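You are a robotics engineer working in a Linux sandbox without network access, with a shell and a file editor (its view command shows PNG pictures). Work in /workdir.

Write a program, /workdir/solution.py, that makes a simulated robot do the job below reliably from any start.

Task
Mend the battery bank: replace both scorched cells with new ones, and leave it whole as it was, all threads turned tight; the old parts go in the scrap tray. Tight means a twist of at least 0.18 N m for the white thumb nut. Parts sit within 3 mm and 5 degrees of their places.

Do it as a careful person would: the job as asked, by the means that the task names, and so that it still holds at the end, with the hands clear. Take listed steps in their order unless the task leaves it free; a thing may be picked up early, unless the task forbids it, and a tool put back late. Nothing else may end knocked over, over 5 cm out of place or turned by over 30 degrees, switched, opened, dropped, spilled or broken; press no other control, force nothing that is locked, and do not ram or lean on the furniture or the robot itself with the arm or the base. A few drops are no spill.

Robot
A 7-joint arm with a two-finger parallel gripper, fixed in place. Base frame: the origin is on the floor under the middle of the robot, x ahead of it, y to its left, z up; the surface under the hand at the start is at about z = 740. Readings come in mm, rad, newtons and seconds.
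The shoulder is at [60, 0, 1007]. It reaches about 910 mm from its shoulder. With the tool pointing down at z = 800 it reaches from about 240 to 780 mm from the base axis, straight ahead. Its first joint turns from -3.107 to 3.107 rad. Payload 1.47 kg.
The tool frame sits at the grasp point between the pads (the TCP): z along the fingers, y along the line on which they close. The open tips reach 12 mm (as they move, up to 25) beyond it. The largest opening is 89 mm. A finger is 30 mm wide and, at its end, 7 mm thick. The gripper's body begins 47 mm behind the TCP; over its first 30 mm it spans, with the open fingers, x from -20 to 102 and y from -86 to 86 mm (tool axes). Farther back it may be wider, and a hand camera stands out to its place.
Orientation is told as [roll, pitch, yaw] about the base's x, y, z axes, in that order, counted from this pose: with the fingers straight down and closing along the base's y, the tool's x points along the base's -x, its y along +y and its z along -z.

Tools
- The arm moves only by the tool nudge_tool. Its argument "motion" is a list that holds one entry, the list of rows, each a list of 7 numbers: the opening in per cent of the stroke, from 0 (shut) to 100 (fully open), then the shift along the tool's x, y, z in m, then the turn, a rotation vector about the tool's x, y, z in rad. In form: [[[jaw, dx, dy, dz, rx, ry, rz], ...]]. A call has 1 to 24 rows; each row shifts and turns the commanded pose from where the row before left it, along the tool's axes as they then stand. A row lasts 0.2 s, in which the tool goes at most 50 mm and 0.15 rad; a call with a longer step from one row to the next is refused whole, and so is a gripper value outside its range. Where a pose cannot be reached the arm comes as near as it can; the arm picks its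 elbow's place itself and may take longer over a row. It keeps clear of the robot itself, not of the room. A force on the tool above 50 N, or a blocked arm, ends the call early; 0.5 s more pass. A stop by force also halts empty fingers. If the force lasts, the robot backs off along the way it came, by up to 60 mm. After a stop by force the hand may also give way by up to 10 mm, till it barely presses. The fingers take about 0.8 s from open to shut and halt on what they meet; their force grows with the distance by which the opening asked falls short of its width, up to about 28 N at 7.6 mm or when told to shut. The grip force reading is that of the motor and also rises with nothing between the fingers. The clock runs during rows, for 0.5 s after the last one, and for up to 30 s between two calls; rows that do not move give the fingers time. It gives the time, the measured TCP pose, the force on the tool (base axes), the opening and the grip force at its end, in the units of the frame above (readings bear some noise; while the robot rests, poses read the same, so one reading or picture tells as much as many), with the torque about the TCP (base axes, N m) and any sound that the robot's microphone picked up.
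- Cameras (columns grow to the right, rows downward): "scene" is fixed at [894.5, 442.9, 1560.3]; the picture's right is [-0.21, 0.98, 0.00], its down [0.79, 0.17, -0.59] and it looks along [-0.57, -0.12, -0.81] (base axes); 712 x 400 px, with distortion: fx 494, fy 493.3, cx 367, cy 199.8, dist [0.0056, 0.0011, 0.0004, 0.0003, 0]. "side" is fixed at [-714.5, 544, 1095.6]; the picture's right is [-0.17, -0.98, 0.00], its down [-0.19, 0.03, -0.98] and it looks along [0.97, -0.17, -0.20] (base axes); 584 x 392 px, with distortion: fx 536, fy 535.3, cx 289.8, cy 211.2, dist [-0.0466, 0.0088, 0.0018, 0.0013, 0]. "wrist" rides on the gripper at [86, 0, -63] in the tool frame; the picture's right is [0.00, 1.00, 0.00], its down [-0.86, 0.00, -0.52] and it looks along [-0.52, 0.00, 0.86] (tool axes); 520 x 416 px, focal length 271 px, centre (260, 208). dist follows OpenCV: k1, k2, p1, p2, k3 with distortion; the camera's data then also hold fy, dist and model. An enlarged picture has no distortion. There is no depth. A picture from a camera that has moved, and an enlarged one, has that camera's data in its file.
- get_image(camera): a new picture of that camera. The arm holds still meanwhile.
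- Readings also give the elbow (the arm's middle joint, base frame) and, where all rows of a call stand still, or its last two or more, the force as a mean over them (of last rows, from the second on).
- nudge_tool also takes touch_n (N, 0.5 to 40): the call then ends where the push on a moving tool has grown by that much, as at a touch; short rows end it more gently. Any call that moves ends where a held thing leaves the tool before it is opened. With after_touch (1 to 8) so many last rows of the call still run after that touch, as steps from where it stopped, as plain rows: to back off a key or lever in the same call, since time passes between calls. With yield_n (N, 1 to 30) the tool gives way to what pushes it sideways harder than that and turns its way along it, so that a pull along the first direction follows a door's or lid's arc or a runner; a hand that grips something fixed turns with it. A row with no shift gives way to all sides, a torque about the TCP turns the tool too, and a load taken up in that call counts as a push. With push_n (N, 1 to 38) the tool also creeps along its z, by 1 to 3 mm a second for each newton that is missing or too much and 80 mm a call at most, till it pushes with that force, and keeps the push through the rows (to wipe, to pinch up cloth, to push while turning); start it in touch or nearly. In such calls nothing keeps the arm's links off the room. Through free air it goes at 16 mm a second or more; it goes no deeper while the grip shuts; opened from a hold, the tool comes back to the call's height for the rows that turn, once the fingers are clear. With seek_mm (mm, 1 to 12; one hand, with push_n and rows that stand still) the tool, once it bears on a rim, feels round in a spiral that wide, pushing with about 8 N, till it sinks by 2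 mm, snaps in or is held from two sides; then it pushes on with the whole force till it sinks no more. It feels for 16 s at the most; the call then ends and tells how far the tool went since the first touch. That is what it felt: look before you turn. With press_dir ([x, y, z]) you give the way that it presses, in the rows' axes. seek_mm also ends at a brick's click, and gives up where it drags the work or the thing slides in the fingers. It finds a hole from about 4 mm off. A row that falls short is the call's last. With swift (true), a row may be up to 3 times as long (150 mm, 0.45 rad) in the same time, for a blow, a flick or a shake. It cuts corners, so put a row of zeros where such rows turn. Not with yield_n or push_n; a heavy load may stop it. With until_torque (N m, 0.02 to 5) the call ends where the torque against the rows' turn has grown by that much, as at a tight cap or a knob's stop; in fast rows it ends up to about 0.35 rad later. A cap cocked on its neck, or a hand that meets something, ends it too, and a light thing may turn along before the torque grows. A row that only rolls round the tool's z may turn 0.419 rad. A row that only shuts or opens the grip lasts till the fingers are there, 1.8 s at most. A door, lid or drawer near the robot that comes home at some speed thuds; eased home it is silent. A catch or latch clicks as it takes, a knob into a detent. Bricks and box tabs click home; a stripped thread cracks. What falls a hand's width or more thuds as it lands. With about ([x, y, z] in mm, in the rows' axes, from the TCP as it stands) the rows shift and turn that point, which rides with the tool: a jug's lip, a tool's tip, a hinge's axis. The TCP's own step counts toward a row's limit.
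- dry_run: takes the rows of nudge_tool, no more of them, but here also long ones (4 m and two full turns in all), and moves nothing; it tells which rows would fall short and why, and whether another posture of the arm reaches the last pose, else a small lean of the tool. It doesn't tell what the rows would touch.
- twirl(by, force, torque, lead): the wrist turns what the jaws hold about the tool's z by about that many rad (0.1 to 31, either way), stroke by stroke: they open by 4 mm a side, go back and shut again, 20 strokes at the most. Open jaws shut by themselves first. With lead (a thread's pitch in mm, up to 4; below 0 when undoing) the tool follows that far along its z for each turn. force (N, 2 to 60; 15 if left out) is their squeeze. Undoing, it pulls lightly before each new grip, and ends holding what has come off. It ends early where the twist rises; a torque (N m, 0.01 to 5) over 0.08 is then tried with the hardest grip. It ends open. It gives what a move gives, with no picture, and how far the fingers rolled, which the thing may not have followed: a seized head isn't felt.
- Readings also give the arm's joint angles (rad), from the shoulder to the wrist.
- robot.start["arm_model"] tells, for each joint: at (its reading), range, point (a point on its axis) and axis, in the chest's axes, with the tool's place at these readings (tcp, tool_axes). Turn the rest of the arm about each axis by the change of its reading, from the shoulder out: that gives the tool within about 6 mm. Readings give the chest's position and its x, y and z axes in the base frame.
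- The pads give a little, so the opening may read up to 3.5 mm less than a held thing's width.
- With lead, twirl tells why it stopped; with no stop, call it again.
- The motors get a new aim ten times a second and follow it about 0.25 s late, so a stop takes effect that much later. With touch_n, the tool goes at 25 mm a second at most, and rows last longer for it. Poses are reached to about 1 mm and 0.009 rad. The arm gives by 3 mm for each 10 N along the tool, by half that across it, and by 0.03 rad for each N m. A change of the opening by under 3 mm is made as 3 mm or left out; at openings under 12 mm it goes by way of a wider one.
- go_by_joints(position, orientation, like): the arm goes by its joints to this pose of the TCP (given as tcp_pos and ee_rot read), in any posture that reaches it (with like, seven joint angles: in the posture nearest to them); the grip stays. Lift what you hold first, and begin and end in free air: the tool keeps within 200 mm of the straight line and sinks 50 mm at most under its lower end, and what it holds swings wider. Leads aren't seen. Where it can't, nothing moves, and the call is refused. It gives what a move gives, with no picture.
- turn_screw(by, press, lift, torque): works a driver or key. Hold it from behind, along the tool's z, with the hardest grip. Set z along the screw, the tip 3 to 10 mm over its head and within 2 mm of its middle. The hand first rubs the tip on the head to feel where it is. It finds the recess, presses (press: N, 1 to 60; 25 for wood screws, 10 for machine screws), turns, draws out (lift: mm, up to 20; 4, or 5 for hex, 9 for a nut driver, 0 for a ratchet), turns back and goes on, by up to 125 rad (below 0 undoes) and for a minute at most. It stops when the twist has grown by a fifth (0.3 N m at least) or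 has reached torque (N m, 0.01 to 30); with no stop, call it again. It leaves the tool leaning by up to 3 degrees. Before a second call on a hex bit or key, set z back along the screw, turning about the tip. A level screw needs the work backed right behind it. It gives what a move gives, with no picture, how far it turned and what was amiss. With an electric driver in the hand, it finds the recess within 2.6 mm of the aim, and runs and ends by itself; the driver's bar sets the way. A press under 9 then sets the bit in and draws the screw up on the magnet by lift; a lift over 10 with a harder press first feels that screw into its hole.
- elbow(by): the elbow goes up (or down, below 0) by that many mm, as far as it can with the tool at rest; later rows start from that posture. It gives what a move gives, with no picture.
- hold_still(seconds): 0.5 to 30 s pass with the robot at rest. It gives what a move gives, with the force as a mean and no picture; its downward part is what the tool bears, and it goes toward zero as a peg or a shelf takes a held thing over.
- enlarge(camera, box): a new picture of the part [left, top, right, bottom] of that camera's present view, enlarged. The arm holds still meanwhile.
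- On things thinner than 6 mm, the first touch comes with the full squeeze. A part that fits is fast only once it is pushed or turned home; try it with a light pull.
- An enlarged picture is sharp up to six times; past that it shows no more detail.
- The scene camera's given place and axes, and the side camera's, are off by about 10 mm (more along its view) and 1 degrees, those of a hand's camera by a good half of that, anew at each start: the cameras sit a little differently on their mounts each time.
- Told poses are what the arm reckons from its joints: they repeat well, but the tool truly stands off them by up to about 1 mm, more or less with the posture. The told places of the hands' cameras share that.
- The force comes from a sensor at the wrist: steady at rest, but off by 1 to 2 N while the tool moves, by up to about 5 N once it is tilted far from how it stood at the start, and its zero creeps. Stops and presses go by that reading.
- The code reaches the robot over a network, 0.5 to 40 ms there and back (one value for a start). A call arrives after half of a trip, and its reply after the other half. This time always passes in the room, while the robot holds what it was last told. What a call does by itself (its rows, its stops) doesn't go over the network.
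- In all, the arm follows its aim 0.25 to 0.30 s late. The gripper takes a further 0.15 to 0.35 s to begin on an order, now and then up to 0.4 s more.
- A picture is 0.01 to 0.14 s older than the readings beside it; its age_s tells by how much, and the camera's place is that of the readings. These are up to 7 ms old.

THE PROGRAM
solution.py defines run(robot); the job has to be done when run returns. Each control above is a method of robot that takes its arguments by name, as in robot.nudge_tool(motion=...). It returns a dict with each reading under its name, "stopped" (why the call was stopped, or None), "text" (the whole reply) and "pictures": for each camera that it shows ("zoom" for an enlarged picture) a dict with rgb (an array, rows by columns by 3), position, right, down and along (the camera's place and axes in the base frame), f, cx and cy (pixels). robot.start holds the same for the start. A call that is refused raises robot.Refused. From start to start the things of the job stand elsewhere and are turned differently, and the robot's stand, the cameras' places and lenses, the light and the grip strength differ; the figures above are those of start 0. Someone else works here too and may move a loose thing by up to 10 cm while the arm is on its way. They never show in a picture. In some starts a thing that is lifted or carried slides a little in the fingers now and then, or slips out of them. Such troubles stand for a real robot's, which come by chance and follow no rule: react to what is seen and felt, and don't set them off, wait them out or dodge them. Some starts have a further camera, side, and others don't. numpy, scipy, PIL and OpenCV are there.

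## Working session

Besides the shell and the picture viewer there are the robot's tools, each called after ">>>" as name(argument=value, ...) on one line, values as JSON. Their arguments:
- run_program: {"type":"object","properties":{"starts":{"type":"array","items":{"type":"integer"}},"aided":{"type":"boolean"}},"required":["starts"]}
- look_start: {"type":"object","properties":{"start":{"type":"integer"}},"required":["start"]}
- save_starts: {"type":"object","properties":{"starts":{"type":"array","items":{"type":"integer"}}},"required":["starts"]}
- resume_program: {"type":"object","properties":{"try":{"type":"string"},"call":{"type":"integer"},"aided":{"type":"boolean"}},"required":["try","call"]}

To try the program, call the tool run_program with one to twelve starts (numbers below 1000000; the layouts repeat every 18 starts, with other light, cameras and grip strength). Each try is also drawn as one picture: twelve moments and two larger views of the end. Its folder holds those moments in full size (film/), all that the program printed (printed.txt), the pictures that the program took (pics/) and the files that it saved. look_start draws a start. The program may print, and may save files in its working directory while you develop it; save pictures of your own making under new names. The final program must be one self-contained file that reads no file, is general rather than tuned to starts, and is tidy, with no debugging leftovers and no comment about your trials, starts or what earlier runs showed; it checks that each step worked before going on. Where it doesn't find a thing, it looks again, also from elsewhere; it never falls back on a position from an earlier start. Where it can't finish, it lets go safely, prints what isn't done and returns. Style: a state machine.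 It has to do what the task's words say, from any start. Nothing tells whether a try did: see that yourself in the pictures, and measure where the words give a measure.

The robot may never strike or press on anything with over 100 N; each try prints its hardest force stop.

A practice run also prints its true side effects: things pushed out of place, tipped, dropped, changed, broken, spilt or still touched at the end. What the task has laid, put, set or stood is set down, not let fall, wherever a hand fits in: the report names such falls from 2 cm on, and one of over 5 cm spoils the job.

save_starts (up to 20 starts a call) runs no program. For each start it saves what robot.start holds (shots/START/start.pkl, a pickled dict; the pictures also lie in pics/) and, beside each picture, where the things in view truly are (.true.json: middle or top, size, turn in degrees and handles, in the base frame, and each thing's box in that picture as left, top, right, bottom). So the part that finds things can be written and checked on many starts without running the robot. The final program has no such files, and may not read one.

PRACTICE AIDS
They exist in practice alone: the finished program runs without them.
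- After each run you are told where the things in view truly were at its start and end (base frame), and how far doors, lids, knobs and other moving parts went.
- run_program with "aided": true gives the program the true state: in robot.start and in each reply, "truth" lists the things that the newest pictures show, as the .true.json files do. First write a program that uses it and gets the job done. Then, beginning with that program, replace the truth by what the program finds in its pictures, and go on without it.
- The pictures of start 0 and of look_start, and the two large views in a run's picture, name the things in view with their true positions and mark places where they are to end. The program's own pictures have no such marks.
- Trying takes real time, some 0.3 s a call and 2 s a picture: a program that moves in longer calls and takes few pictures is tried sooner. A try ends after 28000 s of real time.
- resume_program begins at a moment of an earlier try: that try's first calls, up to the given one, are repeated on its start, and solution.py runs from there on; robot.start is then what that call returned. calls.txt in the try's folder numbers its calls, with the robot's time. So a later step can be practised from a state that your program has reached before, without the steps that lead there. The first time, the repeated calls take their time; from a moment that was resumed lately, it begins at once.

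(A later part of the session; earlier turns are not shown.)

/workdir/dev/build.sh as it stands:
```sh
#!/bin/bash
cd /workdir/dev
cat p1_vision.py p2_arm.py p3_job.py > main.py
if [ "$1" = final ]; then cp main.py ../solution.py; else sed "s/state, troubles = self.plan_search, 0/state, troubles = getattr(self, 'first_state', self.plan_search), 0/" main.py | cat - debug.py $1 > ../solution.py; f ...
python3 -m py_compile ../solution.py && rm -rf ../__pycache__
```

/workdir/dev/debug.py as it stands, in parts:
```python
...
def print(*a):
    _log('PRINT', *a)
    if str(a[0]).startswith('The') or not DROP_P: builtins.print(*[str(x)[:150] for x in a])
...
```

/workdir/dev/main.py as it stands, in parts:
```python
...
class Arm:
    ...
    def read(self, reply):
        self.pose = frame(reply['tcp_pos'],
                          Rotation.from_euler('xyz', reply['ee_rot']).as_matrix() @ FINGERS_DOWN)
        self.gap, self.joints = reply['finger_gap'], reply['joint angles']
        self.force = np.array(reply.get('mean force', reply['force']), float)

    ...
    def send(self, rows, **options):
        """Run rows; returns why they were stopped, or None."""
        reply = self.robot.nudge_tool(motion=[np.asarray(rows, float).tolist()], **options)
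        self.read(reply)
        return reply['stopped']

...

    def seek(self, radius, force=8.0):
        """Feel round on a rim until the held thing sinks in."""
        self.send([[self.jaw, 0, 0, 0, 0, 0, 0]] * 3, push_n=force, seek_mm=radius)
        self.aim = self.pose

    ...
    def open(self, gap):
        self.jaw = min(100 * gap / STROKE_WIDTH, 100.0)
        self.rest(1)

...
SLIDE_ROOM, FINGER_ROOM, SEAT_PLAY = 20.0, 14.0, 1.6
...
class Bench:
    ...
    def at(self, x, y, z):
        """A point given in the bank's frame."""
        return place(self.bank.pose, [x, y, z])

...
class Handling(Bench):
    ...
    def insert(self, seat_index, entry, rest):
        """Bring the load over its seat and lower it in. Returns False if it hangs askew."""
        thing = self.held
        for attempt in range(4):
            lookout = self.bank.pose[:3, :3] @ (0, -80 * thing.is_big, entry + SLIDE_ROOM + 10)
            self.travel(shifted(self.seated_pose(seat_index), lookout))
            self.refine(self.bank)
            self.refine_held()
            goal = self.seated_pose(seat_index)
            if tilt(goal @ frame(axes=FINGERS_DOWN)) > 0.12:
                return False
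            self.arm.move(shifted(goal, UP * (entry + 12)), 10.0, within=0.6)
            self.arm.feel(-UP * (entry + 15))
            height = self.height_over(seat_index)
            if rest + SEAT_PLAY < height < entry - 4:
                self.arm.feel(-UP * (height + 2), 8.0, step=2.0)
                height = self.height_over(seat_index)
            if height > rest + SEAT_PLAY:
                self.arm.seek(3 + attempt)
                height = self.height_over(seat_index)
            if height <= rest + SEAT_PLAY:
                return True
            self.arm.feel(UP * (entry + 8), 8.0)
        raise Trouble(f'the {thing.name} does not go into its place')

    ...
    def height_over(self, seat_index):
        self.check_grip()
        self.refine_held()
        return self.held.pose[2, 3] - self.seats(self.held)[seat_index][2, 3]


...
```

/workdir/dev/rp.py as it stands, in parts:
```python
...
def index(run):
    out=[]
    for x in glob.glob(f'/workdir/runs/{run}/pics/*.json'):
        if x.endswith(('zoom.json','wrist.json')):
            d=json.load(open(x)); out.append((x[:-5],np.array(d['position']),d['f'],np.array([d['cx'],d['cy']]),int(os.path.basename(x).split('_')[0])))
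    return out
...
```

```bash
cd /workdir/runs; python3 - <<'E'
import glob,re,collections
cnt=collections.Counter()
for f in sorted(glob.glob('0[23]*/log.txt')):
    L=open(f).read().split('\n'); name=None; h=None
    for i,l in enumerate(L):
        if l.startswith('pick'): name=' '.join(l.split()[3:])
        if l.startswith('insert'): cnt[name]+=1
        m=re.search(r'refine_held .*? q\S+ at\[(\S+),(\S+),(\S+)\].*ERR(\S+)',l)
        if m: h=(m[1],m[2],m[3],m[4])
        if l.startswith('  #'):
            t=int(re.search(r' t(\d+)',l)[1])
            if 'seek_mm' in l:
                cnt[name,'seek']+=1
                nx=next((re.search(r'at(\[\S+\])',x)[1] for x in L[i:i+3] if 'refine_held' in x),None)
                print(f[:12],name,'before',h,'dur',t-t0,'after',nx,l.split('gap')[1][5:70].replace('the tool went since the first touch','went'))
            t0=t
print(cnt)
E
```

```text
020_start0/l thumb nut before ('97.2', '-0.2', '108.5', '[3.3,0.3,-2.0]') dur 7 after [102.0,-0.9,102.3] it sank and bears again, or is held from two sides the tool went 
020_start2/l new cell before ('32.9', '-0.0', '30.9', '[-3.6,0.1,-0.4]') dur 8 after [33.4,-1.4,25.5] it sank and bears again, or is held from two sides the tool went 
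020_start2/l thumb nut before ('-97.6', '0.1', '107.8', '[2.4,-0.3,-2.3]') dur 5 after [-94.6,0.0,102.4] it sank and bears again, or is held from two sides the tool went 
020_start2/l thumb nut before ('98.3', '0.2', '107.6', '[3.0,-0.2,-2.5]') dur 5 after [101.5,-1.4,102.1] it sank and bears again, or is held from two sides the tool went 
021_start1/l new cell before ('38.8', '0.7', '44.6', '[-0.2,-0.3,0.2]') dur 11 after [39.4,-1.3,25.8] it sank and bears again, or is held from two sides the tool went 
021_start12/ new cell before ('39.3', '0.8', '46.4', '[-1.5,0.3,1.0]') dur 6 after [38.5,-0.9,26.4] it sank and bears again, or is held from two sides the tool went 
021_start16/ new cell before ('-38.9', '0.2', '45.1', '[-0.3,-0.2,0.3]') dur 14 after [-39.4,0.3,26.2] it sank and bears again, or is held from two sides the tool went 
021_start8/l new cell before ('38.9', '-0.3', '45.6', '[-0.4,0.5,0.6]') dur 9 after [38.6,-0.5,26.4] it sank and bears again, or is held from two sides the tool went 
021_start9/l new cell before ('38.4', '0.2', '33.0', '[-1.7,-0.1,-1.5]') dur 16 after [38.6,-1.2,26.6] it sank and bears again, or is held from two sides the tool went 
022_start19/ new cell before ('38.9', '0.4', '47.1', '[-1.8,0.2,1.7]') dur 8 after [38.6,-0.9,26.8] it sank and bears again, or is held from two sides the tool went 
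022_start19/ new cell before ('-39.1', '0.2', '44.5', '[-0.7,0.2,0.1]') dur 8 after [-38.6,-0.9,25.9] it sank and bears again, or is held from two sides the tool went 
022_start21/ new cell before ('39.1', '0.1', '45.0', '[-1.1,0.5,-0.3]') dur 7 after [38.5,-0.7,26.5] it sank and bears again, or is held from two sides the tool went 
022_start21/ thumb nut before ('-97.6', '0.4', '109.4', '[-1.1,0.4,0.1]') dur 18 after [-96.0,-5.3,104.5]  went: [-5.5, -0.8, -0.7]
022_start21/ thumb nut before ('98.6', '-0.4', '108.3', '[-1.1,0.2,-0.0]') dur 7 after [98.7,-2.7,105.0] it sank and bears again, or is held from two sides the tool went 
022_start22/ thumb nut before ('-97.7', '-0.4', '109.5', '[-0.6,-0.9,0.1]') dur 10 after [-96.7,-0.7,104.6] it sank and bears again, or is held from two sides the tool went 
022_start23/ thumb nut before ('98.5', '0.9', '109.9', '[0.5,0.0,-0.8]') dur 7 after [98.9,-1.0,104.9] it sank and bears again, or is held from two sides the tool went 
022_start25/ new cell before ('-38.7', '0.8', '45.3', '[-0.2,-0.7,-0.2]') dur 10 after [-39.3,0.5,26.2] it sank and bears again, or is held from two sides the tool went 
022_start27/ thumb nut before ('-97.9', '-0.6', '109.2', '[1.5,0.4,0.3]') dur 8 after [-96.4,-0.7,104.3] it sank and bears again, or is held from two sides the tool went 
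022_start31/ new cell before ('39.2', '0.2', '45.1', '[-1.1,-1.0,-0.9]') dur 10 after [38.9,-0.5,26.4] it sank and bears again, or is held from two sides the tool went 
022_start35/ new cell before ('-39.3', '0.5', '45.1', '[1.5,0.9,0.1]') dur 3 after [-38.6,0.4,26.1] it sank and bears again, or is held from two sides the tool went 
023_start40/ new cell before ('38.4', '0.2', '45.0', '[-0.1,0.1,0.3]') dur 9 after [39.2,-2.1,26.2] it sank and bears again, or is held from two sides the tool went 
023_start40/ new cell before ('-39.0', '-0.4', '49.4', '[-0.4,-0.2,4.7]') dur 9 after [-39.5,-1.3,26.5] it sank and bears again, or is held from two sides the tool went 
023_start40/ thumb nut before ('-97.9', '0.0', '109.5', '[-0.0,-0.4,-0.2]') dur 8 after [-96.8,-1.5,105.0] it sank and bears again, or is held from two sides the tool went 
023_start40/ thumb nut before ('98.2', '1.2', '110.3', '[0.3,0.1,-0.4]') dur 10 after [99.5,-1.0,104.3] it sank and bears again, or is held from two sides the tool went 
023_start42/ thumb nut before ('98.5', '0.3', '109.2', '[0.1,0.4,1.4]') dur 12 after [99.2,-3.4,105.1] it sank and bears again, or is held from two sides the tool went 
023_start43/ thumb nut before ('98.1', '0.1', '108.1', '[1.2,-0.5,-0.9]') dur 7 after [98.8,-0.5,105.2] it sank and bears again, or is held from two sides the tool went 
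024_start44/ lid before ('0.4', '-1.0', '109.4', '[0.6,1.2,-0.1]') dur 8 after [-0.2,-0.8,91.3] it sank and bears again, or is held from two sides the tool went 
024_start45/ thumb nut before ('-97.8', '0.4', '109.0', '[-0.6,-0.3,-0.6]') dur 17 after [-96.0,-3.4,104.0]  went: [-3.6, -0.9, -0.8]
024_start48/ new cell before ('34.0', '0.4', '46.2', '[-0.8,0.8,0.7]') dur 8 after [37.4,-0.3,27.4] it sank and bears again, or is held from two sides the tool went 
024_start48/ thumb nut before ('97.7', '0.2', '108.8', '[1.5,0.4,-0.7]') dur 10 after [98.9,-0.6,104.0] it sank and bears again, or is held from two sides the tool went 
025_start55/ new cell before ('36.1', '-0.4', '39.5', '[-0.1,0.4,12.9]') dur 17 after [37.1,-1.6,46.0]  went: [-3.6, 0.1, -0.1]
026_start52/ new cell before ('39.1', '-0.0', '45.3', '[-2.5,-0.4,0.1]') dur 8 after [39.0,-1.0,26.3] it sank and bears again, or is held from two sides the tool went 
026_start55/ thumb nut before ('-97.5', '-0.6', '108.1', '[-0.2,0.4,-0.2]') dur 4 after [-97.3,-0.9,104.7] it sank and bears again, or is held from two sides the tool went 
026_start57/ new cell before ('-39.0', '-0.1', '44.2', '[1.1,0.5,-0.5]') dur 8 after [-38.5,-1.5,25.8] it sank and bears again, or is held from two sides the tool went 
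026_start60/ thumb nut before ('-97.6', '0.6', '109.4', '[0.6,-0.4,-0.4]') dur 17 after [-97.2,-4.1,104.5]  went: [-3.1, -3.1, -0.5]
026_start60/ thumb nut before ('97.8', '0.1', '108.8', '[-0.6,0.5,-0.0]') dur 17 after [100.2,-0.4,103.7]  went: [0.1, -0.9, -1.4]
028_start61/ thumb nut before ('-97.9', '-0.1', '109.7', '[-1.1,-0.7,-0.1]') dur 9 after [-96.7,-0.7,103.9] it sank and bears again, or is held from two sides the tool went 
028_start62/ new cell before ('-39.1', '0.3', '44.2', '[-1.1,0.1,-0.1]') dur 8 after [-39.2,-0.8,26.2] it sank and bears again, or is held from two sides the tool went 
028_start63/ new cell before ('38.6', '-0.1', '46.1', '[-1.5,-0.2,0.3]') dur 10 after [38.4,-0.3,26.5] it sank and bears again, or is held from two sides the tool went 
028_start65/ thumb nut before ('-97.9', '0.1', '108.7', '[0.1,0.1,-0.9]') dur 18 after [-96.6,-4.7,104.0]  went: [-3.8, -3.2, -0.7]
028_start68/ thumb nut before ('98.4', '0.0', '108.6', '[0.1,0.1,0.5]') dur 11 after [99.3,-2.0,104.7] it sank and bears again, or is held from two sides the tool went 
039_start58/ thumb nut before ('-98.2', '0.6', '109.7', '[-0.5,-1.2,-0.1]') dur 17 after [-96.7,-6.7,104.4]  went: [-3.8, -4.8, -0.6]
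039_start58/ thumb nut before ('98.1', '0.1', '108.0', '[-0.1,-0.4,-0.8]') dur 18 after [101.6,1.2,103.9]  went: [2.2, -1.3, -1.0]
Counter({'new cell': 135, 'thumb nut': 84, 'lid': 44, ('thumb nut', 'seek'): 22, ('new cell', 'seek'): 20, ('lid', 'seek'): 1})
```

```bash
cd /workdir/runs; sed -n '550,556p;676,681p' 039_start58/calls.txt; for r in 028_start65 026_start60 024_start45; do grep -B4 seek_mm $r/log.txt | grep "^  #" | cut -c1-150; done
cat > /workdir/solution.py <<'E'
import numpy as np
def run(robot):
    def show(tag, r):
        print(tag, r['tcp_pos'], r['force'], r['finger_gap'], (r['stopped'] or '')[:50])
    show('rest', robot.hold_still(seconds=0.5))
    show('push', robot.nudge_tool(motion=[[[0, 0, 0, 0.0017, 0, 0, 0]] * 4], touch_n=8.0))
    show('rest', robot.hold_still(seconds=0.5))
E
```

```text
550 722.5 s nudge_tool
551 723.3 s nudge_tool
552 725.0 s nudge_tool
553 725.0 s enlarge
554 742.5 s nudge_tool
555 742.5 s enlarge
556 744.1 s nudge_tool
676 917.7 s nudge_tool
677 919.3 s nudge_tool
678 919.3 s enlarge
679 936.7 s nudge_tool
680 936.7 s enlarge
681 938.4 s nudge_tool
  #413 t529 n1  p[-98.7,0.1,150.1] q3 0.2 q7 -1.44 F[0.1,0.3,-0.3] Mz0.00 gap25.2  
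  #414 t531 n7 touch_n=3.0 p[-98.6,0.3,136.6] q3 0.2 q7 -1.43 F[0.4,0.2,0.2] Mz0.00 gap25.2 TOUCH 
  #416 t549 n3 push_n=8.0 seek_mm=3 p[-97.9,-4.4,131.6] q3 0.2 q7 -1.42 F[1.3,3.0,6.5] Mz-0.02 gap25.2  the tool went since the first touch: [-3.8, -3
  #626 t817 n2  p[-98.2,-0.3,150.6] q7 -1.37 F[0.2,0.6,0.6] Mz-0.01 gap25.2  
  #627 t819 n7 touch_n=3.0 p[-97.6,0.3,137.7] q7 -1.37 F[0.0,0.9,0.5] Mz-0.03 gap25.2 TOUCH 
  #629 t836 n3 push_n=8.0 seek_mm=3 p[-97.4,-4.8,132.9] q7 -1.34 F[2.1,2.2,7.5] Mz0.00 gap25.2  the tool went since the first touch: [-3.1, -3.1, -0.5
  #718 t981 n1  p[98.4,-0.2,149.9] q7 -1.75 F[-0.3,0.9,0.7] Mz0.00 gap25.7  
  #719 t983 n7 touch_n=3.0 p[98.1,-0.1,136.6] q7 -1.75 F[0.3,0.4,0.7] Mz0.00 gap25.7 TOUCH 
  #721 t1000 n3 push_n=8.0 seek_mm=3 p[99.8,-0.8,131.1] q7 -1.74 F[-1.1,0.8,7.6] Mz-0.02 gap25.7  the tool went since the first touch: [0.1, -0.9, -1.
  #630 t799 n1  p[-98.3,0.6,149.4] q7 -1.12 F[0.2,0.5,-0.6] Mz0.01 gap25.1  
  #631 t801 n7 touch_n=3.0 p[-98.2,0.3,136.8] q7 -1.11 F[-0.2,0.4,0.0] Mz0.01 gap25.1 TOUCH 
  #633 t818 n3 push_n=8.0 seek_mm=3 p[-96.9,-3.8,131.6] q7 -1.11 F[2.3,2.1,5.8] Mz-0.01 gap25.1  the tool went since the first touch: [-3.6, -0.9, -0.
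```

>>> resume_program(try="039_start58", call=553, aided=true)

```text
start 58: the program ran to its end; ended at 730 s after 3 calls; force stops 0; side effects: bank nut is still touched; picture: runs/040_start58/film.png
truly, at the start (base frame, mm): blue cell middle [342.0, 505.0, 798.0], turned -45.0 degrees; blue cell middle [588.0, 178.0, 772.0], turned 42.0 degrees; blue cell middle [379.0, 468.0, 798.0], turned -45.0 degrees; blue cell middle [397.0, 450.0, 798.0], turned -45.0 degrees; blue cell middle [634.0, 266.0, 772.0], turned -26.0 degrees; blue cell middle [434.0, 413.0, 798.0], turned -45.0 degrees; orange contact lid middle [388.0, 459.0, 844.0], turned -45.0 degrees; white thumb nut middle [319.0, 528.0, 846.0], turned -45.0 degrees; white thumb nut middle [458.0, 390.0, 846.0], turned -45.0 degrees; scorched cell middle [361.0, 486.0, 798.0], turned -45.0 degrees; scorched cell middle [416.0, 431.0, 798.0], turned -45.0 degrees; scrap tray top [278.0, 619.0, 744.0], turned -137.0 degrees; cell holder middle [544.0, 303.0, 750.0], turned -45.0 degrees
truly, at the end (base frame, mm): blue cell middle [341.0, 503.0, 798.0], turned -44.0 degrees; blue cell middle [415.0, 431.0, 798.0], turned 41.0 degrees; blue cell middle [378.0, 466.0, 798.0], turned -44.0 degrees; blue cell middle [396.0, 448.0, 798.0], turned -44.0 degrees; blue cell middle [434.0, 412.0, 798.0], turned -44.0 degrees; orange contact lid middle [387.0, 457.0, 844.0], turned -44.0 degrees; white thumb nut middle [322.0, 520.0, 858.0], turned 62.0 degrees; white thumb nut middle [436.0, 294.0, 747.0], turned -44.0 degrees; scorched cell middle [266.0, 579.0, 776.0], turned -45.0 degrees; scorched cell middle [243.0, 603.0, 776.0], turned -44.0 degrees; scrap tray top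 [278.0, 619.0, 744.0], turned -137.0 degrees; battery bank case middle [387.0, 457.0, 795.0], turned -44.0 degrees; scrap tray middle [278.0, 619.0, 755.0], turned -137.0 degrees; leaflet middle [575.0, 657.0, 873.0], turned -47.0 degrees; yellow patch lead middle [89.0, 744.0, 742.0]; cell holder middle [544.0, 303.0, 750.0], turned -45.0 degrees
rest [315.2, 525.8, 878.8] [0.4, 0.4, 0.4] 25.2 
push [315.4, 526.1, 878.8] [0.6, 0.1, 0.8] 25.2 stopped in row 4: the force on the tool changed by
rest [315.5, 526.1, 878.8] [0.6, 0.0, 0.5] 25.2
```

>>> resume_program(try="028_start65", call=415, aided=true)

```text
start 65: the program ran to its end; ended at 535 s after 3 calls; force stops 0; side effects: bank nut is still touched; picture: runs/041_start65/film.png
truly, at the start (base frame, mm): blue cell middle [448.0, 399.0, 798.0], turned -45.0 degrees; blue cell middle [513.0, 94.0, 772.0], turned 117.0 degrees; blue cell middle [485.0, 362.0, 798.0], turned -45.0 degrees; blue cell middle [503.0, 344.0, 798.0], turned -45.0 degrees; blue cell middle [660.0, 299.0, 772.0], turned -59.0 degrees; blue cell middle [540.0, 307.0, 798.0], turned -45.0 degrees; orange contact lid middle [494.0, 353.0, 844.0], turned -45.0 degrees; white thumb nut middle [425.0, 422.0, 846.0], turned -45.0 degrees; white thumb nut middle [564.0, 284.0, 846.0], turned -45.0 degrees; scorched cell middle [467.0, 380.0, 798.0], turned -45.0 degrees; scorched cell middle [522.0, 325.0, 798.0], turned -45.0 degrees; scrap tray top [339.0, 508.0, 744.0], turned -45.0 degrees; cell holder middle [650.0, 197.0, 750.0], turned -45.0 degrees; battery bank case middle [494.0, 353.0, 795.0], turned -45.0 degrees
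truly, at the end (base frame, mm): blue cell middle [449.0, 397.0, 798.0], turned -45.0 degrees; blue cell middle [522.0, 323.0, 798.0], turned 118.0 degrees; blue cell middle [485.0, 361.0, 798.0], turned -45.0 degrees; blue cell middle [504.0, 342.0, 798.0], turned -45.0 degrees; blue cell middle [467.0, 378.0, 798.0], turned -57.0 degrees; blue cell middle [540.0, 305.0, 798.0], turned -45.0 degrees; orange contact lid middle [494.0, 352.0, 844.0], turned -45.0 degrees; white thumb nut middle [425.0, 421.0, 852.0], turned 2.0 degrees; white thumb nut middle [540.0, 187.0, 747.0], turned -30.0 degrees; scorched cell middle [350.0, 468.0, 776.0], turned -56.0 degrees; scorched cell middle [334.0, 485.0, 776.0], turned -52.0 degrees; scrap tray top [339.0, 508.0, 744.0], turned -45.0 degrees; battery bank case middle [494.0, 351.0, 795.0], turned -45.0 degrees; scrap tray middle [339.0, 508.0, 755.0], turned -45.0 degrees; leaflet middle [605.0, 649.0, 873.0], turned -37.0 degrees; cell holder middle [650.0, 197.0, 750.0], turned -45.0 degrees
rest [423.9, 422.0, 876.8] [0.3, 0.4, -0.1] 25.2 
push [424.8, 421.0, 872.0] [2.7, 0.5, -0.1] 25.2 stopped in row 4: the force on the tool changed by
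rest [424.8, 421.0, 872.0] [2.8, 0.5, -0.1] 25.2
```

```bash
cd /workdir/dev; ./build.sh final
```

```text
(no output)
```

```bash
cat > /workdir/solution.py <<'E'
import numpy as np
def run(robot):
    def show(tag, r):
        print(tag, r['clock'], r['tcp_pos'], r['ee_rot'], r['force'], r['finger_gap'], (r['stopped'] or '')[:50])
    show('rest', robot.hold_still(seconds=0.5))
    show('push', robot.nudge_tool(motion=[[[0, 0, 0, 0, 0, 0, 0]] * 8], push_n=8.0))
    show('rest', robot.hold_still(seconds=0.5))
E
```

```text
(no output)
```

>>> resume_program(try="039_start58", call=553, aided=true)

```text
start 58: the program ran to its end; ended at 731 s after 3 calls; force stops 0; side effects: bank nut is still touched; picture: runs/042_start58/film.png
truly, at the start (base frame, mm): blue cell middle [342.0, 505.0, 798.0], turned -45.0 degrees; blue cell middle [588.0, 178.0, 772.0], turned 42.0 degrees; blue cell middle [379.0, 468.0, 798.0], turned -45.0 degrees; blue cell middle [397.0, 450.0, 798.0], turned -45.0 degrees; blue cell middle [634.0, 266.0, 772.0], turned -26.0 degrees; blue cell middle [434.0, 413.0, 798.0], turned -45.0 degrees; orange contact lid middle [388.0, 459.0, 844.0], turned -45.0 degrees; white thumb nut middle [319.0, 528.0, 846.0], turned -45.0 degrees; white thumb nut middle [458.0, 390.0, 846.0], turned -45.0 degrees; scorched cell middle [361.0, 486.0, 798.0], turned -45.0 degrees; scorched cell middle [416.0, 431.0, 798.0], turned -45.0 degrees; scrap tray top [278.0, 619.0, 744.0], turned -137.0 degrees; cell holder middle [544.0, 303.0, 750.0], turned -45.0 degrees
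truly, at the end (base frame, mm): blue cell middle [341.0, 503.0, 798.0], turned -44.0 degrees; blue cell middle [415.0, 431.0, 798.0], turned 41.0 degrees; blue cell middle [378.0, 467.0, 798.0], turned -44.0 degrees; blue cell middle [396.0, 448.0, 798.0], turned -44.0 degrees; blue cell middle [434.0, 412.0, 798.0], turned -44.0 degrees; orange contact lid middle [387.0, 457.0, 844.0], turned -44.0 degrees; white thumb nut middle [323.0, 521.0, 858.0], turned 62.0 degrees; white thumb nut middle [436.0, 294.0, 747.0], turned -44.0 degrees; scorched cell middle [266.0, 579.0, 776.0], turned -45.0 degrees; scorched cell middle [243.0, 603.0, 776.0], turned -44.0 degrees; scrap tray top [278.0, 619.0, 744.0], turned -137.0 degrees; battery bank case middle [387.0, 457.0, 795.0], turned -44.0 degrees; scrap tray middle [278.0, 619.0, 755.0], turned -137.0 degrees; leaflet middle [575.0, 657.0, 873.0], turned -47.0 degrees; yellow patch lead middle [89.0, 744.0, 742.0]; cell holder middle [544.0, 303.0, 750.0], turned -45.0 degrees
rest 727.4 [315.2, 525.7, 878.9] [0.002, -0.002, -0.764] [0.4, 0.4, 0.4] 25.2 
push 729.6 [315.5, 526.6, 879.3] [0.006, 0.0, -0.764] [-0.6, -0.7, 7.0] 25.2 
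rest 730.6 [315.6, 526.7, 879.3] [0.006, 0.0, -0.764] [-0.5, -0.6, 6.9] 25.2
```

>>> resume_program(try="028_start65", call=415, aided=true)

```text
start 65: the program ran to its end; ended at 535 s after 3 calls; force stops 0; side effects: bank nut is still touched; picture: runs/043_start65/film.png
truly, at the start (base frame, mm): blue cell middle [448.0, 399.0, 798.0], turned -45.0 degrees; blue cell middle [513.0, 94.0, 772.0], turned 117.0 degrees; blue cell middle [485.0, 362.0, 798.0], turned -45.0 degrees; blue cell middle [503.0, 344.0, 798.0], turned -45.0 degrees; blue cell middle [660.0, 299.0, 772.0], turned -59.0 degrees; blue cell middle [540.0, 307.0, 798.0], turned -45.0 degrees; orange contact lid middle [494.0, 353.0, 844.0], turned -45.0 degrees; white thumb nut middle [425.0, 422.0, 846.0], turned -45.0 degrees; white thumb nut middle [564.0, 284.0, 846.0], turned -45.0 degrees; scorched cell middle [467.0, 380.0, 798.0], turned -45.0 degrees; scorched cell middle [522.0, 325.0, 798.0], turned -45.0 degrees; scrap tray top [339.0, 508.0, 744.0], turned -45.0 degrees; cell holder middle [650.0, 197.0, 750.0], turned -45.0 degrees; battery bank case middle [494.0, 353.0, 795.0], turned -45.0 degrees
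truly, at the end (base frame, mm): blue cell middle [449.0, 397.0, 798.0], turned -45.0 degrees; blue cell middle [522.0, 323.0, 798.0], turned 118.0 degrees; blue cell middle [485.0, 361.0, 798.0], turned -45.0 degrees; blue cell middle [504.0, 342.0, 798.0], turned -45.0 degrees; blue cell middle [467.0, 378.0, 798.0], turned -57.0 degrees; blue cell middle [540.0, 305.0, 798.0], turned -45.0 degrees; orange contact lid middle [494.0, 352.0, 844.0], turned -45.0 degrees; white thumb nut middle [425.0, 421.0, 852.0], turned 2.0 degrees; white thumb nut middle [540.0, 187.0, 747.0], turned -30.0 degrees; scorched cell middle [350.0, 468.0, 776.0], turned -56.0 degrees; scorched cell middle [334.0, 485.0, 776.0], turned -52.0 degrees; scrap tray top [339.0, 508.0, 744.0], turned -45.0 degrees; battery bank case middle [495.0, 351.0, 795.0], turned -45.0 degrees; scrap tray middle [339.0, 508.0, 755.0], turned -45.0 degrees; leaflet middle [605.0, 649.0, 873.0], turned -37.0 degrees; cell holder middle [650.0, 197.0, 750.0], turned -45.0 degrees
rest 532.1 [424.0, 421.9, 876.5] [0.002, 0.003, -0.792] [0.3, 0.4, -0.1] 25.2 
push 534.2 [425.1, 421.1, 872.3] [0.003, 0.002, -0.794] [0.9, -2.4, 7.3] 25.2 
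rest 535.2 [425.1, 421.1, 872.2] [0.003, 0.002, -0.794] [0.6, -2.9, 7.6] 25.2
```

```bash
cd /workdir/dev; ./build.sh final
```

```text
(no output)
```

```bash
cd /workdir/dev; python3 - <<'E'
s=open('p2_arm.py').read()
old='''    def seek(self, radius, force=8.0):
        """Feel round on a rim until the held thing sinks in."""
        self.send([[self.jaw, 0, 0, 0, 0, 0, 0]] * 3, push_n=force, seek_mm=radius)
'''
new='''    def press(self, force=8.0, **options):
        """Bear steadily on the held thing, so that it sinks in if it can."""
        self.send([[self.jaw, 0, 0, 0, 0, 0, 0]] * 10, push_n=force, **options)
'''
assert old in s; open('p2_arm.py','w').write(s.replace(old,new))
s=open('p3_job.py').read()
old=s[s.index("            if rest + SEAT_PLAY < height < entry - 4:"):s.index("            if height <= rest + SEAT_PLAY:")]
new='''            for feeling_round in ({}, {'seek_mm': 3 + attempt}):
                if height > rest + SEAT_PLAY:
                    self.arm.press(**feeling_round)
                    height = self.height_over(seat_index)
'''
s=s.replace(old,new); open('p3_job.py','w').write(s)
E
cat > x_drop2.py <<'E'
MOST_TROUBLES=12
DROP_P={'thumb nut':0.12}
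MOST_DROPS=1
E
./build.sh x_drop2.py; grep -n "seek\|\.press(" main.py
```

```text
1294:            for feeling_round in ({}, {'seek_mm': 3 + attempt}):
1296:                    self.arm.press(**feeling_round)
```

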